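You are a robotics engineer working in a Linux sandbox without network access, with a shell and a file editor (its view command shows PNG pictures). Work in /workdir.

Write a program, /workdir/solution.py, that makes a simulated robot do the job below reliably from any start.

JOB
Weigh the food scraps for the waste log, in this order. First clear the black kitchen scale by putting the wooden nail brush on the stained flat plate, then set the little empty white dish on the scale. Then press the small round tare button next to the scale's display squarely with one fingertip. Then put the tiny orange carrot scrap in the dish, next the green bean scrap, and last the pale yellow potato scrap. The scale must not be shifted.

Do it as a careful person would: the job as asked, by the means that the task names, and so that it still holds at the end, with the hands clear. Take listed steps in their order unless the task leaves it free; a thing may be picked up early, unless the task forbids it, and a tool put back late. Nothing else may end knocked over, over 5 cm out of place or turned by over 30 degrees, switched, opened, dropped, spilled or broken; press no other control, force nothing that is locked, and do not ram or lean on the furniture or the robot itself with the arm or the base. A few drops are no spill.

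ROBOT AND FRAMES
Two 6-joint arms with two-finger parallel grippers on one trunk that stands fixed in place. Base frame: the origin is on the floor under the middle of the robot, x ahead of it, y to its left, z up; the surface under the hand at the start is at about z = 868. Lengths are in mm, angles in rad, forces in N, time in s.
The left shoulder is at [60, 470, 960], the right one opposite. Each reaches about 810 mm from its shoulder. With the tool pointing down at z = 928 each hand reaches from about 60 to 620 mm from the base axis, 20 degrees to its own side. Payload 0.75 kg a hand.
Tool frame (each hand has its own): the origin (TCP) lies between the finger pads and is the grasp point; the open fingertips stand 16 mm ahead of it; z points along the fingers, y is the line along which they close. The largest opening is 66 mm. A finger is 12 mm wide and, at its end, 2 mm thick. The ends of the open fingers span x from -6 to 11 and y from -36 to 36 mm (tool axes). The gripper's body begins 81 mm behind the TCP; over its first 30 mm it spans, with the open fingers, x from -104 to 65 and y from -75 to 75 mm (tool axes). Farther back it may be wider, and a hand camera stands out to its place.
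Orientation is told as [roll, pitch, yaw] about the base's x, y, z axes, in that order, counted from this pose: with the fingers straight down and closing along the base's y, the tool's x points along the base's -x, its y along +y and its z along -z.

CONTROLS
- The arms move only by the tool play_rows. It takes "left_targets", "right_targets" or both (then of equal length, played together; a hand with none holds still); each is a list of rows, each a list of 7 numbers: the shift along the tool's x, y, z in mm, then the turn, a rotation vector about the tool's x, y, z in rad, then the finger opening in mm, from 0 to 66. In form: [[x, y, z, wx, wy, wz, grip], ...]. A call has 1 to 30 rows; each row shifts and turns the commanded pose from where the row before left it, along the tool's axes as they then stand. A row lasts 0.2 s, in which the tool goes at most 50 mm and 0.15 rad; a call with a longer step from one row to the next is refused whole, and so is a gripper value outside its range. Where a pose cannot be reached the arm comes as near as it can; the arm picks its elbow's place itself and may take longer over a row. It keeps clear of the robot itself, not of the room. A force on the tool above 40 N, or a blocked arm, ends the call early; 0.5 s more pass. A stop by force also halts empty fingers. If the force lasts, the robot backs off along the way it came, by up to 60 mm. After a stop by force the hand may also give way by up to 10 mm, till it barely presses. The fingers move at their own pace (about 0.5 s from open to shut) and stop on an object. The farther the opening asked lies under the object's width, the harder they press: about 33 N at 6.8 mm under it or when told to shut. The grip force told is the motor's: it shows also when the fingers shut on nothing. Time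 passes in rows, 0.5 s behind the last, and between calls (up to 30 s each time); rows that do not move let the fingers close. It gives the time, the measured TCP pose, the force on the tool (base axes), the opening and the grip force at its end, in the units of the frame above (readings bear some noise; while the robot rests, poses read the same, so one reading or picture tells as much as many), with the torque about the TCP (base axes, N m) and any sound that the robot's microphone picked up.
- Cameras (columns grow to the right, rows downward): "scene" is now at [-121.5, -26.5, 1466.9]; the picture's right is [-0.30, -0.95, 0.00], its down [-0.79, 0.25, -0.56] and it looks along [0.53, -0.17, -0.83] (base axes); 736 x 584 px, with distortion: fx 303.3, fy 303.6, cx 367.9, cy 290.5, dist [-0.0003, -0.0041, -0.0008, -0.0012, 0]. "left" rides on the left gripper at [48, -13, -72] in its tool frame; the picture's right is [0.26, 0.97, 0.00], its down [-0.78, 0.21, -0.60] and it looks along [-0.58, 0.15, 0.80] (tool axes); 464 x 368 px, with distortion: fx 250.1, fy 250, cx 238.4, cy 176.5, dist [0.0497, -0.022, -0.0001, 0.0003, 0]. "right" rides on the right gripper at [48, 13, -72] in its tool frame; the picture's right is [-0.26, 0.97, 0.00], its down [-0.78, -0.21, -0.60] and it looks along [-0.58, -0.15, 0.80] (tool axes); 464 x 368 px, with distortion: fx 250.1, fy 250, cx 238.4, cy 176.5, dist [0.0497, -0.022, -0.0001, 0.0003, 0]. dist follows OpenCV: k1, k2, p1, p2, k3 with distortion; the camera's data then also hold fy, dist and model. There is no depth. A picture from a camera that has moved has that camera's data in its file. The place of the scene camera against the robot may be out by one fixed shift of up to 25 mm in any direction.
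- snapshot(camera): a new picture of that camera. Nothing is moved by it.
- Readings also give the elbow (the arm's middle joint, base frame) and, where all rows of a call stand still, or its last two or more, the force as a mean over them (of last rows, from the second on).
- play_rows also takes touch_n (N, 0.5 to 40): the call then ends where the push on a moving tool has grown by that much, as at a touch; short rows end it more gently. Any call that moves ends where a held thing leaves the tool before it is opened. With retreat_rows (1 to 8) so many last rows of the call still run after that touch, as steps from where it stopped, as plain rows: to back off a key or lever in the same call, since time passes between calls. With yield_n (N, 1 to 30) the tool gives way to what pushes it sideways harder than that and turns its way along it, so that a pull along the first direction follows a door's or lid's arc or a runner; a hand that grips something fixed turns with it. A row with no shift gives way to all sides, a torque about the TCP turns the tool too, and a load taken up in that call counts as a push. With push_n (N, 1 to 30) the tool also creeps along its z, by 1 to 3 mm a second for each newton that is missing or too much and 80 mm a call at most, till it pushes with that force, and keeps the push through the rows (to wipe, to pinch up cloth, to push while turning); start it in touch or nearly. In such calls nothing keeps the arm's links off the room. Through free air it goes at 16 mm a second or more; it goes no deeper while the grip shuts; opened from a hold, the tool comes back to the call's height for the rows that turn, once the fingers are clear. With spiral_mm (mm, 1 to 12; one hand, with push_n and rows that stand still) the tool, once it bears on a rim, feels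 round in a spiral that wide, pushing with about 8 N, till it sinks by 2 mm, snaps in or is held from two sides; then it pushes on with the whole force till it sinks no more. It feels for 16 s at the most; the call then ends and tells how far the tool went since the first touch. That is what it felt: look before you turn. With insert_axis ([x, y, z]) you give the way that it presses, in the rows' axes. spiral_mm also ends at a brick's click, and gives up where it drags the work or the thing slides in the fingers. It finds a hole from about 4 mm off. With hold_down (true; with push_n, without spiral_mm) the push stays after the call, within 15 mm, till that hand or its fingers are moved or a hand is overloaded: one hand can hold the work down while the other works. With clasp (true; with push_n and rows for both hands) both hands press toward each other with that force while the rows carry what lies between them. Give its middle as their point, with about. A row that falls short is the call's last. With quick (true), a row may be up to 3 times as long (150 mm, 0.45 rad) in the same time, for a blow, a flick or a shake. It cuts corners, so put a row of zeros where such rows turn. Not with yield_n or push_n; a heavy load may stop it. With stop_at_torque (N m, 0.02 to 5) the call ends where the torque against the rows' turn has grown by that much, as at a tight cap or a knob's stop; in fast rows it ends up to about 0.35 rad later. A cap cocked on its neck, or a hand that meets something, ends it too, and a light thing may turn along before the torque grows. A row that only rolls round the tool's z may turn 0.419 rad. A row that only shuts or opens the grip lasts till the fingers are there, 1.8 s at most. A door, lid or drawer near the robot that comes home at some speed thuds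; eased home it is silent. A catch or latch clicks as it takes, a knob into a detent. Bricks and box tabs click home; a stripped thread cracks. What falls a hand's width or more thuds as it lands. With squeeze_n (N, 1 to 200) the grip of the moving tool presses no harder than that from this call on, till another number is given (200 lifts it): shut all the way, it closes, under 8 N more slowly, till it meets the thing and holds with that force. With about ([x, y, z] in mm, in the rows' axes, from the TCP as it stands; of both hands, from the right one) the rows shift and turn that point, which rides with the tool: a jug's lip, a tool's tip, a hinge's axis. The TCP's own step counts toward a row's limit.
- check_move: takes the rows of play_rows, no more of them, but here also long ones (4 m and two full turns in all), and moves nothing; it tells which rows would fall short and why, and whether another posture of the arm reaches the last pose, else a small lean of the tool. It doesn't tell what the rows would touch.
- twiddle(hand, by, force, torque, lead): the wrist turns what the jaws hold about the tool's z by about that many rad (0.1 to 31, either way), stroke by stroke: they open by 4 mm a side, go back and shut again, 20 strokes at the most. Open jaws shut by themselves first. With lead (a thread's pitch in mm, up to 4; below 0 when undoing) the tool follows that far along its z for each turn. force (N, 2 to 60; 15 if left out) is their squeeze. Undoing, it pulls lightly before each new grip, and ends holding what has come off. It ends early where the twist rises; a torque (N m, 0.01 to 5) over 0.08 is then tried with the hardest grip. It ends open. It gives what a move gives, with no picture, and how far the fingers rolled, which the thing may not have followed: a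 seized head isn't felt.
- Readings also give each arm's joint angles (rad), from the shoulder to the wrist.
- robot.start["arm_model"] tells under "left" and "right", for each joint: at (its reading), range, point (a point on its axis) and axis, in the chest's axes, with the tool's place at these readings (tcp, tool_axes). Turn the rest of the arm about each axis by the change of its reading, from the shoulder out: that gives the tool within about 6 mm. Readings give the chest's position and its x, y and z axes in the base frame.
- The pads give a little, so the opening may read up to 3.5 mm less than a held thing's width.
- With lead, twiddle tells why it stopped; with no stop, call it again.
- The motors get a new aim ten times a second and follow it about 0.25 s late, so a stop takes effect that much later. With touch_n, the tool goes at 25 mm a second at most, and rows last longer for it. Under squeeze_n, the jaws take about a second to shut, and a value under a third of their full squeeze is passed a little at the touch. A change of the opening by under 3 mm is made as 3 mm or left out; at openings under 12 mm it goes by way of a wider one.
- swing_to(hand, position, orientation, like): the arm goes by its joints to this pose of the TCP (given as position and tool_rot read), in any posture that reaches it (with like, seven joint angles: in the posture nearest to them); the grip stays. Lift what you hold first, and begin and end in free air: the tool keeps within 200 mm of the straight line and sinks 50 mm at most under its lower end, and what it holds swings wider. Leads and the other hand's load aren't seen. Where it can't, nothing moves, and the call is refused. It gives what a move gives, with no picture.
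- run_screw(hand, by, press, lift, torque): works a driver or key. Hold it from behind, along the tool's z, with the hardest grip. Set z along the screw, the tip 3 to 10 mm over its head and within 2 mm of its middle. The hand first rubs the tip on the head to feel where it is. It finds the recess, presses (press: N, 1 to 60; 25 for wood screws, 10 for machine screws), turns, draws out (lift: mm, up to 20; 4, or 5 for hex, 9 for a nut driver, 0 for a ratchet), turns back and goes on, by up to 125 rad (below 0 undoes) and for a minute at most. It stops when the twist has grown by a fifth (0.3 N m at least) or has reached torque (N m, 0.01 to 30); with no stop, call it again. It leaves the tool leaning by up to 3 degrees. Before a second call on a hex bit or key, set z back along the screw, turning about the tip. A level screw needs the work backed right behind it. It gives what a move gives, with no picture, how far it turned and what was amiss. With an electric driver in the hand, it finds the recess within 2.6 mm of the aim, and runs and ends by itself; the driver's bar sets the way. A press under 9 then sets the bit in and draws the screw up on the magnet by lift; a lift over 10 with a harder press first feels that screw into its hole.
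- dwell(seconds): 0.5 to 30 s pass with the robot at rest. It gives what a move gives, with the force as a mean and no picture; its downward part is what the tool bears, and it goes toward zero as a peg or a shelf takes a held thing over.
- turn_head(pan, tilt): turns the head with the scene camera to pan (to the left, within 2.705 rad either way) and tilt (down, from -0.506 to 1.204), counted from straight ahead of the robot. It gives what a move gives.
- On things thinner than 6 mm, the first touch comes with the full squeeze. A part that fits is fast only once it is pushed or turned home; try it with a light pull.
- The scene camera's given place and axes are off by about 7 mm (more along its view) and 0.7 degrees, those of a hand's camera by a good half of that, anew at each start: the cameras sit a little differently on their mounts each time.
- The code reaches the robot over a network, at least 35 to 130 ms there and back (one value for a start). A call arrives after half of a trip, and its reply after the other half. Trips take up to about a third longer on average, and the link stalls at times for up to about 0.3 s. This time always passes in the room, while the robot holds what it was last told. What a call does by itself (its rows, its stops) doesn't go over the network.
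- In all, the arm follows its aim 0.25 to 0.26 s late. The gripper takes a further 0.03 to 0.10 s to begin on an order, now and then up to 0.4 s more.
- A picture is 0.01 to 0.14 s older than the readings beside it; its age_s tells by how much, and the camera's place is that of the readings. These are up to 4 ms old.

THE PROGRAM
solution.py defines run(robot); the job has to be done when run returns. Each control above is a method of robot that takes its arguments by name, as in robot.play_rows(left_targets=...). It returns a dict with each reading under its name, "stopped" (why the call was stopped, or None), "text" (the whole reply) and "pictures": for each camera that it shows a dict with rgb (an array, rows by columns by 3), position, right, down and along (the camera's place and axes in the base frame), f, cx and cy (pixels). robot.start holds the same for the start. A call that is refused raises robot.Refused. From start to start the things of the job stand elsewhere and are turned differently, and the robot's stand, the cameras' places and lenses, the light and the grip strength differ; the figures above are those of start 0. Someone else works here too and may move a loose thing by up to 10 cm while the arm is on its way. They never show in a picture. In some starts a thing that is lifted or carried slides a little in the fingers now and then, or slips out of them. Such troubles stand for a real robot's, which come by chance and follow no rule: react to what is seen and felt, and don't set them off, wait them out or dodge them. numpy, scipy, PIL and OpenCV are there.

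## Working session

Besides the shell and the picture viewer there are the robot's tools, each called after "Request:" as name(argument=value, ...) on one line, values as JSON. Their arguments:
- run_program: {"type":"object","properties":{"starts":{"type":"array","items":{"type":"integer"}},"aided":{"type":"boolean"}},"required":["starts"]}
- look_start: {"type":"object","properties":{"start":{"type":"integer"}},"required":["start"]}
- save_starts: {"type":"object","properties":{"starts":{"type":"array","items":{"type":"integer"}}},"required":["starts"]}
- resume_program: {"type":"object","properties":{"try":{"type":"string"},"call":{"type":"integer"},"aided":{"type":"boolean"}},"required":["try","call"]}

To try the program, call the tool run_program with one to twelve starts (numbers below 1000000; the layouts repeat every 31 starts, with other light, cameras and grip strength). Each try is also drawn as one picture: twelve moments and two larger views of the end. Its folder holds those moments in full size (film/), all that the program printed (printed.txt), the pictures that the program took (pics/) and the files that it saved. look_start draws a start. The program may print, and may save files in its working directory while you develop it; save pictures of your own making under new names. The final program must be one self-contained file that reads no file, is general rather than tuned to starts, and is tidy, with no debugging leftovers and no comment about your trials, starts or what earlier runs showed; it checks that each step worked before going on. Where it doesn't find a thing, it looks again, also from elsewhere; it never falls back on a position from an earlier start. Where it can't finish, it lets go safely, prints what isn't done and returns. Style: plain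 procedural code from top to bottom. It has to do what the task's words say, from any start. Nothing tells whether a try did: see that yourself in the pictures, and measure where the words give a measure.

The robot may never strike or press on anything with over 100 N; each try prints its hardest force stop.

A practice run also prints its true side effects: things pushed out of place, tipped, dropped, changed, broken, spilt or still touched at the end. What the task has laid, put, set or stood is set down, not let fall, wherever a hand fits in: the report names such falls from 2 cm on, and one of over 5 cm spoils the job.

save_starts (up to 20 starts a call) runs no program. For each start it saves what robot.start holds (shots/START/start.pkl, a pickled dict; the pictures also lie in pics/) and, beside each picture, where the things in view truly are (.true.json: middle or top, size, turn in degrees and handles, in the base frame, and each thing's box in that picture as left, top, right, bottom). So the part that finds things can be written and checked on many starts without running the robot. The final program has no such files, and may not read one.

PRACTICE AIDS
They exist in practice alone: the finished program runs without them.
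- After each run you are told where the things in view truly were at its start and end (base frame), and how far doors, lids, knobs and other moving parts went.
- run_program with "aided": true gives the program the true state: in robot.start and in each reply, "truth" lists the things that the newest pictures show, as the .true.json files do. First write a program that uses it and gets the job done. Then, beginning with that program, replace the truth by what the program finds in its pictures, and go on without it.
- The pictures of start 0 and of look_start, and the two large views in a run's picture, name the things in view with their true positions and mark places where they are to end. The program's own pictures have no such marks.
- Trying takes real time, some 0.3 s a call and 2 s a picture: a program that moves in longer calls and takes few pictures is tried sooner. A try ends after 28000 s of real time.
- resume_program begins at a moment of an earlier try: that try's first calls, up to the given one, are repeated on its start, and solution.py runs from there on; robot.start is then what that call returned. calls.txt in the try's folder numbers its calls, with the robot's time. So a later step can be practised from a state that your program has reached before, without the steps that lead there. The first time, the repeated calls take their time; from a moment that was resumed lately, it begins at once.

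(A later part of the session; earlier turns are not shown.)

```bash
cd /workdir && ls && ls src && cat build.py && cat src/a_head.py src/b_vision.py
```

```text
build.py
dump.py
dump2.py
fing.py
geo.py
jl.py
jl2.py
jl3.py
kin.py
lag.py
lib0.py
mont.py
mounts.pkl
pics
pnp.py
runs
shots
show.py
solution.py
src
start0
t1.py
t_scene.py
tv.py
v
wfit.py
a_head.py
b_vision.py
c_arms.py
d_job.py
e_rest.py
z_debug.py
import sys,glob
s=''.join(open(f).read() for f in sorted(glob.glob('src/[a-y]_*.py')))
if 'final' in sys.argv: s=''.join(l for l in s.splitlines(True) if not l.rstrip().endswith('#DBG'))
else: s+=open('src/z_debug.py').read()
compile(s,'solution.py','exec');open('solution.py','w').write(s)
"""Weigh the food scraps: brush to the plate, dish on the scale, tare, then carrot, bean and potato.

The scene camera gives a map of the counter. Each hand camera is calibrated against its own fingers,
finds the arm's true lean and offset from the outlines of the scale and the dish, and guides every
grasp and the key press. Heights are confirmed by touch. Lengths are in mm, angles in rad.
"""
from types import SimpleNamespace

import cv2
import numpy as np
from scipy.optimize import least_squares
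from scipy.spatial.transform import Rotation

# The things of the job. Places on the scale count from its middle, x away from its display.
COUNTER_Z = 868.0
WORK_MIDDLE, WORK_SPAN = np.array([450.0, -20.0]), np.array([290.0, 600.0])
SCALE_LENGTH, SCALE_WIDTH, SCALE_TOP = 220.0, 170.0, COUNTER_Z + 18
PAN_PLACE = np.array([18.0, 0.0])
DISPLAY_PLACE, DISPLAY_SIZE = np.array([-86.0, 0.0]), np.array([24.0, 60.0])
BUTTON_PLACE, BUTTON_RADIUS, BUTTON_TOP = np.array([-86.0, -55.0]), 8.5, SCALE_TOP + 3
DISH_RADIUS, DISH_HEIGHT, DISH_FLOOR = 65.0, 29.0, 8.0
PLATE_RADIUS, PLATE_HEIGHT, PLATE_FLOOR = 100.0, 19.0, 6.0
BRUSH_LENGTH, BRUSH_WIDTH, BRUSH_HEIGHT, BRUSH_WOOD = 95.0, 36.0, 34.0, 18.0
TIMER_RADIUS, TIMER_HEIGHT = 33.0, 58.0
SCRAP_RADIUS, SCRAP_MIDDLE = 9.0, 3.0
SCRAP_HUES = {"carrot": (5, 34), "bean": (62, 130), "potato": (34, 62)}

# The hand, in tool axes: the middle and the ends of the fingertips' edge, and the open jaws.
TIP = np.array([3.5, 0.0, 16.0])
TIP_ENDS = np.array([[-1.4, 0.0, 16.0], [8.3, 0.0, 16.0]])
OPEN = 66.0
DOWN = np.diag([-1.0, 1.0, -1.0])
UP = np.array([0.0, 0.0, 1.0])


class Trouble(Exception):
    """A step cannot be finished."""


# ---------------------------------------------------------------- geometry

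def turn(vector):
    return Rotation.from_rotvec(vector).as_matrix()


def turn_vector(matrix):
    return Rotation.from_matrix(matrix).as_rotvec()


def heading(angle):
    return np.array([np.cos(angle), np.sin(angle)])


def bearing(vector):
    return np.arctan2(vector[1], vector[0])


def wrap(angle, period=2 * np.pi):
    return (angle + period / 2) % period - period / 2


def spin(points, angle):
    """Points of the plane, turned about the origin."""
    return np.asarray(points) @ np.array([heading(angle), heading(angle + np.pi / 2)])


def at_height(points, z):
    points = np.asarray(points, float)[..., :2]
    return np.concatenate([points, np.full(points.shape[:-1] + (1,), z)], axis=-1)


def distance(a, b):
    """Distance as seen from above."""
    return np.linalg.norm(np.asarray(a)[..., :2] - np.asarray(b)[..., :2], axis=-1)


def circle_outline(radius, count=90):
    normals = heading(np.linspace(0, 2 * np.pi, count, endpoint=False)).T
    return radius * normals, normals


def box_outline(length, width, corner, spacing):
    """Points and outward normals of a rectangle with round corners."""
    points, normals = [], []
    for side, (depth, span) in enumerate([(length, width), (width, length)] * 2):
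        half = span / 2 - corner
        along = np.linspace(-half, half, int(2 * half / spacing) + 1)
        arc = heading(np.linspace(0, np.pi / 2, 7)[1:-1]).T
        edge = np.vstack([np.c_[np.full(len(along), depth / 2), along],
                          [depth / 2 - corner, half] + corner * arc])
        points.append(spin(edge, side * np.pi / 2))
        normals.append(spin(np.vstack([np.tile([1.0, 0.0], (len(along), 1)), arc]), side * np.pi / 2))
    return np.vstack(points), np.vstack(normals)


def make_shape(outline, height, outside):
    """An outline at a height over its foot; outside is +1 if it is brighter around it, else -1."""
    return SimpleNamespace(points=outline[0], normals=outline[1], height=height, outside=outside)


SCALE = make_shape(box_outline(SCALE_LENGTH, SCALE_WIDTH, 20, 6), SCALE_TOP - COUNTER_Z, 1)
DISH = make_shape(circle_outline(DISH_RADIUS), DISH_HEIGHT, -1)
PLATE = make_shape(circle_outline(PLATE_RADIUS), PLATE_HEIGHT, -1)
DISPLAY = make_shape(box_outline(*DISPLAY_SIZE, 0.5, 2), 0.0, -1)


# ---------------------------------------------------------------- pictures

def camera_pose(picture):
    axes = np.c_[picture["right"], picture["down"], picture["along"]]
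    return np.array(picture["position"], float), Rotation.from_matrix(axes).as_matrix()


def make_view(picture, position, axes, pivot=None):
    """A picture with its camera's pose; a correction of its lean turns it about the pivot."""
    rgb = picture["rgb"].astype(np.float32)
    free = np.zeros(rgb.shape[:2], np.float32)
    free[3:-3, 3:-3] = 1
    return SimpleNamespace(
        rgb=rgb, gray=cv2.GaussianBlur(rgb.mean(axis=2), (0, 0), 0.7), free=free,
        position=position, axes=axes, pivot=position if pivot is None else pivot,
        focal=np.array([picture["f"], picture.get("fy", picture["f"])], float),
        centre=np.array([picture["cx"], picture["cy"]], float),
        dist=np.array(picture.get("dist", np.zeros(5)), float))


def corrected(view, lean, shift):
    """The same view with its camera turned about the pivot and shifted."""
    rotation = turn(lean)
    return SimpleNamespace(**{**vars(view), "axes": rotation @ view.axes, "pivot": view.pivot + shift,
                              "position": view.pivot + rotation @ (view.position - view.pivot) + shift})


def project(view, points):
    local = (np.asarray(points, float) - view.position) @ view.axes
    flat = local[..., :2] / np.maximum(local[..., 2:], 1e-3)
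    x, y = np.clip(flat[..., 0], -1.3, 1.3), np.clip(flat[..., 1], -1.1, 1.1)
    k1, k2, p1, p2, k3 = view.dist
    r2 = x * x + y * y
    bent = flat * (1 + r2 * (k1 + r2 * (k2 + r2 * k3)))[..., None] + np.stack(
        [2 * p1 * x * y + p2 * (r2 + 2 * x * x), p1 * (r2 + 2 * y * y) + 2 * p2 * x * y], axis=-1)
    return np.clip(view.centre + view.focal * bent, -5000, 5000)


def sight_lines(view, pixels):
    flat = (np.asarray(pixels, float) - view.centre) / view.focal
    flat = cv2.undistortPoints(flat.reshape(-1, 1, 2), np.eye(3), view.dist).reshape(flat.shape)
    return at_height(flat, 1.0) @ view.axes.T


def on_plane(view, pixels, z):
    """Where the pixels' lines of sight meet a level plane."""
    lines = sight_lines(view, pixels)
    return view.position[:2] + lines[..., :2] * (z - view.position[2]) / np.minimum(lines[..., 2:], -0.05)


def sample(image, pixels, border=cv2.BORDER_REPLICATE):
    pixels = np.asarray(pixels, np.float32)
    grid = pixels.reshape(-1, 1, 2) if pixels.ndim < 3 else pixels
    values = cv2.remap(image, grid, None, cv2.INTER_LINEAR, borderMode=border)
    return values.reshape(pixels.shape[:-1] + image.shape[2:])


def in_sight(view, pixels):
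    return sample(view.free, pixels, cv2.BORDER_CONSTANT) > 0.99


def plane_grid(middle, span, step, yaw=0.0):
    xs, ys = (np.arange(-int(half / step), int(half / step) + 1) * step for half in span)
    return np.asarray(middle)[:2] + spin(np.stack(np.meshgrid(xs, ys, indexing="ij"), axis=-1), yaw)


def find_edges(view, points, tangents, reach, sign):
    """Seeks the strongest step in brightness across each point of a line in space.

    Returns the steps' pixels, the line's normals in the picture, and which steps are distinct.
    """
    pixels = project(view, points)
    along = project(view, points + 0.1 * tangents) - pixels
    along /= np.linalg.norm(along, axis=1, keepdims=True) + 1e-9
    normals = np.c_[-along[:, 1], along[:, 0]]
    offsets = np.arange(-reach - 1, reach + 1.1, 0.5)
    profile = sample(view.gray, pixels[:, None] + offsets[:, None] * normals[:, None])
    steps = sign * (profile[:, 4:] - profile[:, :-4])
    best = np.clip(steps.argmax(axis=1), 1, steps.shape[1] - 2)
    before, peak, after = (steps[np.arange(len(best)), best + k] for k in (-1, 0, 1))
    fine = np.clip((before - after) / np.minimum(before - 2 * peak + after, -1e-6), -1, 1)
    found = pixels + normals * (offsets[best + 2] + 0.25 * fine)[:, None]
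    distinct = (peak > 3) & (peak >= np.maximum(before, after))
    return found, normals, distinct & in_sight(view, pixels) & in_sight(view, found)


# ---------------------------------------------------------------- the fingers in a hand's picture

def finger_edges(opening):
    """Points and tangents of the straight edges that outline the two fingertips, in tool axes."""
    points, tangents = [], []
    corners = np.array([[14.7, 15.3, -15], [8.3, 2.25, 16], [8.3, 0, 16], [-1.4, 0, 16], [-17.7, 4.5, -30]])
    for side in (-1, 1):
        finger = (corners + [0, opening / 2, 0]) * [1, side, 1]
        for first, count in ((0, 14), (2, 8), (3, 14)):
            edge = finger[first + 1] - finger[first]
            points.append(finger[first] + np.linspace(0.12, 0.88, count)[:, None] * edge)
            tangents.append(np.tile(side * edge / np.linalg.norm(edge), (count, 1)))
    return np.vstack(points), np.vstack(tangents)


def fit_mount(view, opening):
    """Corrects a hand camera's pose in tool axes till the fingers fit; also tells how well they do."""
    points, tangents = finger_edges(opening)
    pixels = project(view, points)
    normals = find_edges(view, points, tangents, 2, 1)[1]
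    shifts = plane_grid([0, 0], [40, 40], 1).reshape(-1, 1, 2)
    contrast = (sample(view.gray, pixels + shifts + 4 * normals)
                - sample(view.gray, pixels + shifts - 4 * normals))
    shift = shifts[np.clip(contrast, -40, 40).sum(axis=1).argmax(), 0]
    depth = (TIP - view.position) @ view.axes[:, 2]
    guess = np.r_[0, 0, 0, -view.axes[:, :2] @ (shift * depth / view.focal)]
    for reach in (10, 7, 5, 3, 2):
        found, normals, ok = find_edges(corrected(view, guess[:3], guess[3:]), points, tangents, reach, 1)

        def misses(v):
            return ((project(corrected(view, v[:3], v[3:]), points) - found) * normals).sum(axis=1)

        guess = least_squares(lambda v: np.r_[misses(v)[ok], v[:3] / 0.02, v[3:] / 15], guess, loss="cauchy",
                              f_scale=max(0.6, reach / 4), x_scale=[0.01] * 3 + [1] * 3, max_nfev=20).x
    fitting = ok & (np.abs(misses(guess)) < 0.6)
    return corrected(view, guess[:3], guess[3:]), fitting.reshape(2, -1).mean(axis=1).min()


def hide_fingers(view, mount, opening):
    """Marks the part of a hand's picture that the fingers cover."""
    blade = [[8.3, 0, 16], [-1.4, 0, 16], [8.3, 2.3, 16], [-26, 7, -55], [20, 26, -42], [20, 5, -55], [-5, 35, -55]]
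    knuckle = [[19, 3, -27], [27, 4, -36], [19, 21, -27], [27, 25, -36], [27, 28, -50], [20, 5, -55]]
    camera = SimpleNamespace(**{**vars(view), "position": mount[0], "axes": mount[1]})
    covered = np.zeros(view.free.shape, np.uint8)
    for side in (-1, 1):
        for part in (blade, knuckle):
            pixels = project(camera, (np.array(part) + [0, opening / 2, 0]) * [1, side, 1])
            cv2.fillConvexPoly(covered, cv2.convexHull(np.round(pixels).astype(np.int32)), 1)
    view.free[cv2.dilate(covered, np.ones((7, 7), np.uint8)) > 0] = 0


# ---------------------------------------------------------------- outlines: scale, dish and plate

def outline_candidates(view, shape, foot, middle, span, yaws, count):
    """The likeliest places and yaws of an outline, from the edge directions in a view from above."""
    step = 2.0
    size = int(np.linalg.norm(shape.points, axis=1).max() / step) + 5
    grid = plane_grid(middle, np.broadcast_to(span, 2) + size * step, step)
    pixels = project(view, at_height(grid, foot + shape.height))
    top = cv2.GaussianBlur(sample(view.gray, pixels), (0, 0), 0.7)
    gx, gy = np.gradient(top)
    weight = cv2.erode(in_sight(view, pixels).astype(np.float32), np.ones((3, 3))) / (gx * gx + gy * gy + 6)
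    field = np.dstack([(gx * gx - gy * gy) * weight, 2 * gx * gy * weight]).astype(np.float32)
    scores = []
    for yaw in yaws:
        cells = np.round(spin(shape.points, yaw) / step).astype(int) + size
        kernel = np.zeros((2 * size + 1, 2 * size + 1, 2), np.float32)
        kernel[cells[:, 0], cells[:, 1]] = heading(2 * (bearing(shape.normals.T) + yaw)).T
        scores.append(cv2.matchTemplate(field, cv2.GaussianBlur(kernel, (0, 0), 1.2), cv2.TM_CCORR))
    best, which = np.max(scores, axis=0), np.argmax(scores, axis=0)
    candidates = []
    for _ in range(count):
        i, j = np.unravel_index(best.argmax(), best.shape)
        candidates.append((grid[i + size, j + size], yaws[which[i, j]]))
        best[max(i - 4, 0):i + 5, max(j - 4, 0):j + 5] = -np.inf
    return candidates


def fit_outline(view, shape, foot, place, yaw, lean_doubt, height_doubt, reaches):
    """Fits an outline's place and yaw together with the camera's lean and height."""
    count = len(shape.points)
    guess = np.zeros(6)

    def posed(v):
        return (corrected(view, [v[3], v[4], 0], v[5] * UP),
                at_height(place + v[:2] + spin(shape.points, yaw + v[2]), foot + shape.height))

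    def misses(v):
        return ((project(*posed(v)) - found) * normals).sum(axis=1)

    for reach in reaches:
        tangents = at_height(spin(shape.normals, yaw + guess[2] + np.pi / 2), 0)
        found, normals, ok = find_edges(*posed(guess), tangents, reach, shape.outside)
        soft = max(0.5, reach / 4)

        def cost(v):
            off = misses(v)[ok] / soft
            return np.r_[np.sign(off) * np.sqrt(np.log1p(off * off)), v / doubts]

        doubts = np.array([30, 30, 0.2, lean_doubt, lean_doubt, height_doubt])
        guess = least_squares(cost, guess, x_scale=doubts, max_nfev=15).x
    seen = in_sight(view, project(*posed(guess))).sum()
    fitting = (ok & (np.abs(misses(guess)) < 0.8)).sum()
    return SimpleNamespace(place=place + guess[:2], yaw=yaw + guess[2], foot=foot,
                           lean=np.array([guess[3], guess[4], 0]), rise=guess[5], view=posed(guess)[0],
                           share=fitting / count, quality=fitting / max(seen, 1))


def find_outline(view, shape, foot, middle, span, yaws=(0.0,), lean_doubt=0.003, height_doubt=2.0, share=0.3):
    """The best fit of an outline within span of the middle, or None."""
    reaches = (8, 6, 4, 3, 2) if lean_doubt > 0.005 else (3, 2, 2)
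    fits = [fit_outline(view, shape, foot, place, yaw, lean_doubt, height_doubt, reaches)
            for place, yaw in outline_candidates(view, shape, foot, middle, span, yaws, 4)]
    best = max(fits, key=lambda fit: fit.share * fit.quality)
    return best if best.share > share and best.quality > 0.55 else None


# ---------------------------------------------------------------- colours: brush, timer and scraps

def true_colours(view):
    """The picture without its colour cast, taking the counter and the crockery as grey."""
    rgb = cv2.GaussianBlur(view.rgb, (0, 0), 0.6)
    high, low = rgb.max(axis=2), rgb.min(axis=2)
    grey = (high > 70) & (high < 250) & (high - low < 0.27 * high) & (view.free > 0)
    if grey.sum() < 300:
        return rgb
    cast = np.median(rgb[grey] / rgb[grey].mean(axis=1, keepdims=True), axis=0)
    balanced = rgb / cast.astype(np.float32)
    glare = np.clip((low - 200) / 40, 0, 1)[..., None] * np.clip((high - 240) / 12, 0, 1)[..., None]
    return balanced + glare * (balanced.mean(axis=2, keepdims=True) - balanced)


def coloured_patches(view, hues, least_saturation):
    """Connected patches of a range of hues (in degrees), each as a mask with its window."""
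    hue, saturation, value = cv2.split(cv2.cvtColor(true_colours(view), cv2.COLOR_RGB2HSV))
    mask = (((hue - hues[0]) % 360 < hues[1] - hues[0]) & (saturation > least_saturation)
            & (saturation * value > 16))
    count, labels, stats, _ = cv2.connectedComponentsWithStats(mask.astype(np.uint8))
    return [labels == k for k in range(1, count) if stats[k, cv2.CC_STAT_AREA] >= 60]


def patch_border(patch):
    contours = cv2.findContours(patch.astype(np.uint8), cv2.RETR_EXTERNAL, cv2.CHAIN_APPROX_NONE)[0]
    return max(contours, key=len)[:, 0].astype(float)


def find_timer(view):
    """The place of the red timer that stands among the scraps, or None."""
    for patch in coloured_patches(view, (-20, 12), 0.5):
        border = on_plane(view, patch_border(patch), COUNTER_Z + TIMER_HEIGHT - 8)
        place, radius = cv2.minEnclosingCircle(border.astype(np.float32))
        if 24 < radius < 45 and (np.abs(place - WORK_MIDDLE) < WORK_SPAN).all():
            return np.array(place)
    return None


def find_brush(view, foot_at, middle, span):
    """Fits the brush's wooden back to the wood-coloured patches; foot_at gives what it would lie on."""
    outline = box_outline(BRUSH_LENGTH, BRUSH_WIDTH, 11, 40)[0]
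    clear = SimpleNamespace(free=cv2.erode(view.free, np.ones((3, 3))))
    fits = []
    for patch in coloured_patches(view, (16, 50), 0.27):
        border = patch_border(patch)
        foot = foot_at(on_plane(view, border.mean(axis=0), SCALE_TOP + BRUSH_HEIGHT))
        top = foot + BRUSH_HEIGHT
        place, sides, angle = cv2.minAreaRect(on_plane(view, border, top - BRUSH_WOOD / 2).astype(np.float32))
        border = border[in_sight(clear, border)]
        if (np.abs(np.array(place) - middle) > span).any() or not 55 < max(sides) < 140 or len(border) < 30:
            continue
        pixel = np.linalg.norm(at_height(place, top) - view.position) / view.focal[0]

        def misses(v):
            block = [at_height(v[:2] + spin(outline * scale, v[2]), z) for scale, z in
                     (([0.95, 0.86], top), (1, top - 4), (1, top - BRUSH_WOOD))]
            corners = project(view, np.vstack(block))
            hull = corners[cv2.convexHull(corners.astype(np.float32), returnPoints=False)[:, 0]]
            edges = np.roll(hull, -1, axis=0) - hull
            normals = np.c_[edges[:, 1], -edges[:, 0]] / (np.linalg.norm(edges, axis=1, keepdims=True) + 1e-9)
            return (border @ normals.T - (hull * normals).sum(axis=1)).max(axis=1) * pixel

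        yaw = np.radians(angle) + (np.pi / 2 if sides[1] > sides[0] else 0)
        fit = least_squares(misses, [*place, yaw], loss="soft_l1", x_scale=[1, 1, 0.03], max_nfev=30)
        miss = np.mean(np.abs(fit.fun))
        if miss < 3.5:
            fits.append(SimpleNamespace(place=fit.x[:2], yaw=fit.x[2], foot=foot, miss=miss))
    return min(fits, key=lambda fit: fit.miss, default=None)


def find_scraps(view, foot_at, middle, span):
    """All small oval spots of colour within span of the middle, each with the kind its hue suggests."""
    rgb = true_colours(view)
    tint = np.maximum(rgb[..., 0], rgb[..., 1]) - rgb[..., 2]
    tint = tint / (rgb.max(axis=2) + 25)
    count, labels, stats, centres = cv2.connectedComponentsWithStats((tint > 0.13).astype(np.uint8))
    scraps = []
    for label in range(1, count):
        if not 4 <= stats[label, cv2.CC_STAT_AREA] < 6000:
            continue
        foot = foot_at(on_plane(view, centres[label], COUNTER_Z + SCRAP_MIDDLE))
        z = foot + SCRAP_MIDDLE
        if (np.abs(on_plane(view, centres[label], z) - middle) > span).any():
            continue
        rows, columns = np.nonzero(labels == label)
        strength = np.percentile(tint[rows, columns], 85)
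        core = tint[rows, columns] > 0.55 * strength
        pixels = np.c_[columns, rows][core].astype(float)
        if strength < 0.18 or len(pixels) < 4:
            continue
        spots = on_plane(view, pixels, z)
        spread, axes = np.linalg.eigh(np.cov(spots.T))
        width, length = 4 * np.sqrt(np.maximum(spread, 0))
        colour = np.average(rgb[rows, columns], axis=0, weights=tint[rows, columns] ** 2)
        hue, _, value = cv2.cvtColor(colour.astype(np.float32)[None, None], cv2.COLOR_RGB2HSV)[0, 0]
        kinds = [kind for kind, (low, high) in SCRAP_HUES.items() if low <= hue < high]
        if kinds and 9 < length < 29 and 5 < width < 19 and value > 40:
            scraps.append(SimpleNamespace(kind=kinds[0], place=spots.mean(axis=0), yaw=bearing(axes[:, 1]),
                                          foot=foot, strength=strength, hue=hue, size=(length, width),
                                          pixel=pixels.mean(axis=0), whole=in_sight(view, pixels).all()))
    return sorted(scraps, key=lambda scrap: -scrap.strength)


# ---------------------------------------------------------------- the tare button and the display

def find_button(view, middle, yaw):
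    """The place of the button near the middle, by the white T on its cap, or None."""
    step = 0.4
    x, y = np.moveaxis(plane_grid([0, 0], [7, 7], step), -1, 0)
    letter = ((np.abs(x - 3.9) < 1.1) & (np.abs(y) < 4.1)) | ((np.abs(x - 0.3) < 4.7) & (np.abs(y) < 1.2))
    letter = cv2.GaussianBlur(letter.astype(np.float32), (0, 0), 0.6 / step)
    grid = plane_grid(middle, [27, 22], step, yaw)
    top = sample(view.gray, project(view, at_height(grid, BUTTON_TOP)))
    scores = cv2.matchTemplate(top, letter, cv2.TM_CCOEFF_NORMED)
    i, j = np.unravel_index(scores.argmax(), scores.shape)
    log('button score', scores.max())  #DBG
    return grid[i + len(letter) // 2, j + len(letter) // 2] if scores.max() > 0.7 else None


def text_width(view, middle, yaw):
    """How wide the display's text is, or None if it cannot be read in this view."""
    display = find_outline(view, DISPLAY, SCALE_TOP, middle, 18, (yaw,), height_doubt=8.0, share=0.6)
    if display is None:
        return None
    step = 0.5
    pixels = project(display.view, at_height(plane_grid(display.place, [8, 27.5], step, display.yaw), SCALE_TOP))
    face = sample(view.gray, pixels)
    ink = np.percentile(face, 85) - face.min(axis=0)
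    if not in_sight(view, pixels).all() or ink.max() < 20:
        return None
    return step * np.ptp(np.nonzero(ink > 0.5 * ink.max())[0])
```

```bash
cd /workdir && cat src/c_arms.py src/z_debug.py
```

```text
# ---------------------------------------------------------------- the arms

JOINTS = [0, 1, 3, 4, 5, 6]
# Friction leaves each joint this far behind its command, by the way that it last turned.
# When the shoulder lifts, it lags the more the farther out the arm's weight hangs (rad per mm).
LAG_RISING = np.array([1.5, 8.5, 7.5, 2.5, 1.5, 2.0]) / 1000
LAG_FALLING = -np.array([2.5, 0.0, 7.0, 2.5, 4.5, 2.5]) / 1000
LAG_LIFTING = -np.array([0.0, 0.06, 0.0, 0.0, 0.0, 0.0]) / 1000
WRIST_BEHIND, WRIST_REACH = 200.0, 582.0
TRAVEL_Z = COUNTER_Z + 150


def tool_axes(yaw, slant=(0.0, 0.0)):
    """Fingers down, turned by yaw, then slanted so that they point along the level vector slant."""
    return turn([slant[1], -slant[0], 0]) @ turn(yaw * UP) @ DOWN


def yaw_and_slant(axes):
    level = axes[:2, 2]
    size = np.linalg.norm(level)
    slant = level * np.arctan2(size, -axes[2, 2]) / max(size, 1e-9)
    return bearing(turn([-slant[1], slant[0], 0]) @ -axes[:, 0]), slant


def read_pose(reply, hand):
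    return (np.array(reply[hand + "_position"], float),
            Rotation.from_euler("xyz", reply[hand + "_tool_rot"]).as_matrix() @ DOWN)


def make_arm(robot, hand):
    """An arm's state. Its pose and aim are as the motors read; lean and shift lead to the map."""
    model = robot.start["arm_model"][hand]
    chest = np.array(robot.start["chest position"], float)
    position, axes = read_pose(robot.start, hand)
    camera, camera_axes = camera_pose(robot.start["pictures"][hand])
    mount = (axes.T @ (camera - position), axes.T @ camera_axes)
    arm = SimpleNamespace(robot=robot, hand=hand, model=model, chest=chest, shoulder=chest + model["point"][1],
                          aim=(position, axes), opening=OPEN, told_mount=mount, mount=mount,
                          lean=np.zeros(3), shift=np.zeros(3))
    take_readings(arm, robot.start)
    return arm


def take_readings(arm, reply):
    arm.pose = read_pose(reply, arm.hand)
    arm.joints = np.array(reply[arm.hand + "_joint angles"], float)[JOINTS]
    arm.width = reply[arm.hand + "_grip_width"]
    arm.push = reply[arm.hand + "_contact_force"][2]


def outward(arm, place):
    """The direction from the arm's shoulder to a place on the map."""
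    return bearing(np.asarray(place)[:2] - arm.shift[:2] - arm.shoulder[:2])


def lean_at(arm, position):
    """The tool's lean against its reading; it turns with the arm about the shoulder."""
    return turn(turn(outward(arm, position) * UP) @ arm.lean)


def to_map(arm, position, axes):
    return position + arm.shift, lean_at(arm, position + arm.shift) @ axes


def to_readings(arm, position, axes):
    return position - arm.shift, lean_at(arm, position).T @ axes


def tool_pose(arm):
    return to_map(arm, *arm.pose)


def spare_reach(arm, position, axes):
    """How much farther the wrist could go from the shoulder at this pose; below 0 it is out of reach."""
    position, axes = to_readings(arm, position, axes)
    return WRIST_REACH - np.linalg.norm(position - WRIST_BEHIND * axes[:, 2] - arm.shoulder)


def within_reach(arm, position, axes):
    """The pose's position, drawn in toward the shoulder as far as the arm needs."""
    position = np.array(position, float)
    for _ in range(80):
        if spare_reach(arm, position, axes) >= 0:
            break
        position[:2] -= 5 * heading(outward(arm, position))
    return position


def pose_of_joints(arm, joints):
    """The tool's pose at these joint angles, and its Jacobian."""
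    rotation, offset, hinges = np.eye(3), arm.chest, []
    for index, angle in zip(JOINTS, joints):
        axis, point = np.array(arm.model["axis"][index]), np.array(arm.model["point"][index])
        hinges.append((rotation @ axis, rotation @ point + offset))
        step = turn(axis / np.linalg.norm(axis) * (angle - arm.model["at"][index]))
        rotation, offset = rotation @ step, offset + rotation @ (point - step @ point)
    position = rotation @ arm.model["tcp"] + offset
    jacobian = np.array([np.r_[np.cross(axis, position - point), axis] for axis, point in hinges]).T
    return position, rotation @ Rotation.from_matrix(np.transpose(arm.model["tool_axes"])).as_matrix(), jacobian


def joints_of_pose(arm, position, axes, joints):
    weights = np.array([1, 1, 1, 300, 300, 300])
    for _ in range(30):
        here, here_axes, jacobian = pose_of_joints(arm, joints)
        miss = weights * np.r_[position - here, turn_vector(axes @ here_axes.T)]
        if np.abs(miss).max() < 0.02:
            break
        jacobian = weights[:, None] * jacobian
        step = np.linalg.solve(jacobian.T @ jacobian + 25 * np.eye(6), jacobian.T @ miss)
        joints = joints + step / max(1, np.abs(step).max() / 0.3)
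    return joints


def pose_between(arm, start, end, share):
    """Blends two poses, keeping the wrist's roll on the side where it has room."""
    yaws, slants = zip(*(yaw_and_slant(axes) for _, axes in (start, end)))
    middles = [bearing(position - arm.shoulder) for position, _ in (start, end)]
    yaws = [middle + wrap(yaw - middle) for yaw, middle in zip(yaws, middles)]
    return (start[0] + share * (end[0] - start[0]),
            tool_axes(yaws[0] + share * (yaws[1] - yaws[0]), slants[0] + share * (slants[1] - slants[0])))


def play(arm, poses, **options):
    """Plays one row to each commanded pose; tells whether the arm got through without a stop."""
    for first in range(0, len(poses), 30):
        rows = []
        for position, axes in poses[first:first + 30]:
            shift, twist = arm.aim[1].T @ (position - arm.aim[0]), turn_vector(arm.aim[1].T @ axes)
            rows.append([float(value) for value in (*shift, *twist, arm.opening)])
            arm.aim = (position, axes)
        reply = arm.robot.play_rows(**{arm.hand + "_targets": rows}, **options)
        take_readings(arm, reply)
        log('play', arm.hand, len(rows), arm.aim[0], arm.pose[0] - arm.aim[0], reply[arm.hand + '_contact_force'], arm.width, reply['stopped'] or '', level=0 if reply['stopped'] or 'short' in reply['text'] or 'sound' in reply['text'] or 'heard' in reply['text'] else 2, extra=reply['text'])  #DBG
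        record(arm, poses[first:first + 30], reply)  #DBG
        if reply["stopped"]:
            arm.aim = arm.pose
            return False
    return True


def command_for(arm, goal):
    """The commanded pose at which the joints, lagging behind it, come to rest at the goal."""
    now = joints_of_pose(arm, *arm.pose, arm.joints)
    lag = joints_of_pose(arm, *arm.aim, now) - now
    way = np.linalg.norm(goal[0] - arm.pose[0]) + 200 * np.linalg.norm(turn_vector(goal[1] @ arm.pose[1].T))
    if way > 25:
        for share in np.linspace(0, 1 - 20 / way, int(way / 80) + 2)[1:]:
            now = joints_of_pose(arm, *pose_between(arm, arm.pose, goal, share), now)
    if way > 90:
        lag = np.zeros(6)
    joints = joints_of_pose(arm, *goal, now)
    lag_falling = LAG_FALLING + LAG_LIFTING * distance(goal[0] - 120 * goal[1][:, 2], arm.shoulder)
    lag = np.clip(lag, 1.7 * lag_falling - 0.004, 1.7 * LAG_RISING + 0.004)
    lag = np.where(joints - now > 0.002, np.where(lag > 0.3 * LAG_RISING, lag, LAG_RISING), lag)
    lag = np.where(joints - now < -0.002, np.where(lag < 0.7 * lag_falling, lag, lag_falling), lag)
    (rest, rest_axes, _), (ahead, ahead_axes, _) = pose_of_joints(arm, joints), pose_of_joints(arm, joints + lag)
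    return goal[0] + ahead - rest, ahead_axes @ rest_axes.T @ goal[1]


def move(arm, position, axes=None, pace=40.0, within=None):
    """Eases the tool to a pose on the map, at most pace mm a row, and corrects it to within so many mm."""
    axes = tool_pose(arm)[1] if axes is None else axes
    goal = to_readings(arm, np.asarray(position, float), axes)
    for _ in range(4):
        start, end = arm.aim, command_for(arm, goal)
        sweep = sum(np.linalg.norm(turn_vector(pose_between(arm, start, end, share + 0.25)[1]
                                               @ pose_between(arm, start, end, share)[1].T))
                    for share in (0, 0.25, 0.5, 0.75))
        count = int(1.6 * max(np.linalg.norm(end[0] - start[0]) / pace, sweep / 0.12)) + 2
        shares = (1 - np.cos(np.linspace(0, np.pi, count + 1)[1:])) / 2
        if not play(arm, [pose_between(arm, start, end, share) for share in shares] + [end]):
            return False
        if within is None or np.linalg.norm((arm.pose[0] - goal[0]) * [1, 1, 0.65]) < within:
            break
    log('moved', arm.hand, position, 'err', arm.pose[0] - goal[0], np.degrees(turn_vector(arm.pose[1] @ goal[1].T)), 'tries', _ + 1, level=1)  #DBG
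    return True


def rise(arm, z, pace=25.0):
    """Lifts the TCP to at least this height; the soft arm may need a second go."""
    for _ in range(3):
        position, axes = tool_pose(arm)
        if position[2] > z - 4:
            break
        if not move(arm, within_reach(arm, at_height(position, z), axes), axes, pace):
            return False
    return True


def travel(arm, position, axes, within=None):
    """Takes the empty hand up, across and down to a pose."""
    if distance(tool_pose(arm)[0], position) > 40:
        rise(arm, TRAVEL_Z - 40, 40.0)
        if position[2] < TRAVEL_Z - 40:
            move(arm, within_reach(arm, at_height(position, TRAVEL_Z - 40), axes), axes)
    return move(arm, position, axes, within=within)


def park(arm):
    """Takes the hand out of the scene camera's way, beside its shoulder."""
    home = arm.shoulder + [200, 0.1 * arm.shoulder[1], 160] + arm.shift
    if np.linalg.norm(tool_pose(arm)[0] - home) > 30:
        rise(arm, TRAVEL_Z, 40.0)
        move(arm, home, tool_axes(0.0), 48.0)


def set_jaws(arm, opening, squeeze=200.0):
    arm.opening = opening
    play(arm, [arm.aim] * 3, squeeze_n=squeeze)


def feel_down(arm, lowest, step=1.5):
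    """Sinks in small steps till the tool stalls or the TCP is at lowest; tells whether it met something."""
    heights = [arm.pose[0][2]]
    while tool_pose(arm)[0][2] > lowest:
        if not play(arm, [(arm.aim[0] - step * UP, arm.aim[1])]):
            return True
        heights.append(arm.pose[0][2])
        trailing = arm.pose[0][2] - arm.aim[0][2]
        if trailing > 17 or (trailing > 6 and len(heights) > 3 and heights[-4] - heights[-1] < 0.6 * step):
            log('touch', arm.hand, tool_pose(arm)[0], 'steps', -np.diff(heights), 'trail', trailing, arm.push)  #DBG
            return True
    log('no touch', arm.hand, tool_pose(arm)[0], 'steps', -np.diff(heights))  #DBG
    return False


def ease_off(arm):
    """Takes back the part of the command that presses on what the tool has met."""
    play(arm, [(at_height(arm.aim[0], arm.pose[0][2] - 1), arm.aim[1])])


def hand_view(arm):
    """A new picture from the hand's camera, placed on the map."""
    picture = arm.robot.snapshot(camera=arm.hand)["pictures"][arm.hand]
    camera, camera_axes = camera_pose(picture)
    axes = camera_axes @ arm.told_mount[1].T
    position, axes = to_map(arm, camera - axes @ arm.told_mount[0], axes)
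    view = make_view(picture, position + axes @ arm.mount[0], axes @ arm.mount[1], position)
    hide_fingers(view, arm.mount, arm.width)
    keep(view, arm.hand)  #DBG
    return view




import pickle as _pickle, sys as _sys
np.set_printoptions(precision=1, suppress=True, linewidth=250)
TRUE = {'offset': np.zeros(3), 'now': {}, 'n': 0, 't': 0}
KEPT = []
def _fmt(a):
    if isinstance(a, (float, np.floating)): return '%.2f' % a
    if isinstance(a, tuple): return '(' + ' '.join(_fmt(x) for x in a) + ')'
    if isinstance(a, dict): return '%s tilt %s z %s' % (a.get('centre'), a.get('tilt'), a.get('foot_top_z'))
    return str(a)
def log(*a, level=0, extra=''):
    extra = ' '.join(l for l in extra.split('\n') if not l.startswith(('t:', 'left_', 'right_', 'chest', 'head pan', 'right joints', 'left joints', 'truth', 'stopped in', 'stops so')))
    with open('log.txt', 'a') as f: f.write('%d #%d %.0fs ' % (level, TRUE['n'], TRUE['t']) + ' '.join(_fmt(x) for x in a) + ' ' + extra + '\n')
def keep(view, cam):
    fn = _sys._getframe(2).f_code.co_name
    if fn == 'look_from': fn = _sys._getframe(3).f_code.co_name
    d = {k: v for k, v in vars(view).items() if k != 'gray'}
    d.update(rgb=view.rgb.astype(np.uint8), free=view.free.astype(np.uint8), cam=cam, fn=fn, n=TRUE['n'], truth=dict(TRUE['now']), offset=TRUE['offset'].copy())
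    KEPT.append(d); log('pic', len(KEPT) - 1, cam, fn, level=1)
REC = []
def record(arm, poses, reply):
    q = joints_of_pose(arm, *arm.pose, arm.joints)
    REC.append(dict(hand=arm.hand, n=TRUE['n'], rows=len(poses), q=q, cmd=joints_of_pose(arm, *arm.aim, q), read=arm.joints, pose=arm.pose, aim=arm.aim,
                    force=reply[arm.hand + '_contact_force'], stopped=reply['stopped'], fn=[_sys._getframe(k).f_code.co_name for k in (2, 3, 4)], width=arm.width, opening=arm.opening))
def anchor(job):
    if 'kitchen scale' in TRUE['now']: TRUE['offset'][:2] = np.array(TRUE['now']['kitchen scale']['centre'][:2]) - job.scale.place
def err(name, place):
    t = TRUE['now'].get(name)
    return place if t is None else 'e' + str(place + TRUE['offset'][:2] - t['centre'][:2])
class _Proxy:
    def __init__(s, robot): s._r = robot; s.start = robot.start; s.Refused = robot.Refused; s._see(robot.start)
    def _see(s, r):
        for t in r.get('truth', []): TRUE['now'][t['name']] = t
        TRUE['t'] = r.get('t', TRUE['t'])
    def __getattr__(s, name):
        def call(**kw):
            r = getattr(s._r, name)(**kw); TRUE['n'] += 1; s._see(r); return r
        return call
_run = run
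def run(robot):
    try: _run(_Proxy(robot))
    except Exception:
        import traceback; log('CRASH', traceback.format_exc()); print(traceback.format_exc()[-200:])
    finally: _pickle.dump(KEPT, open('kept.pkl', 'wb')); _pickle.dump(REC, open('rec.pkl', 'wb'))
```

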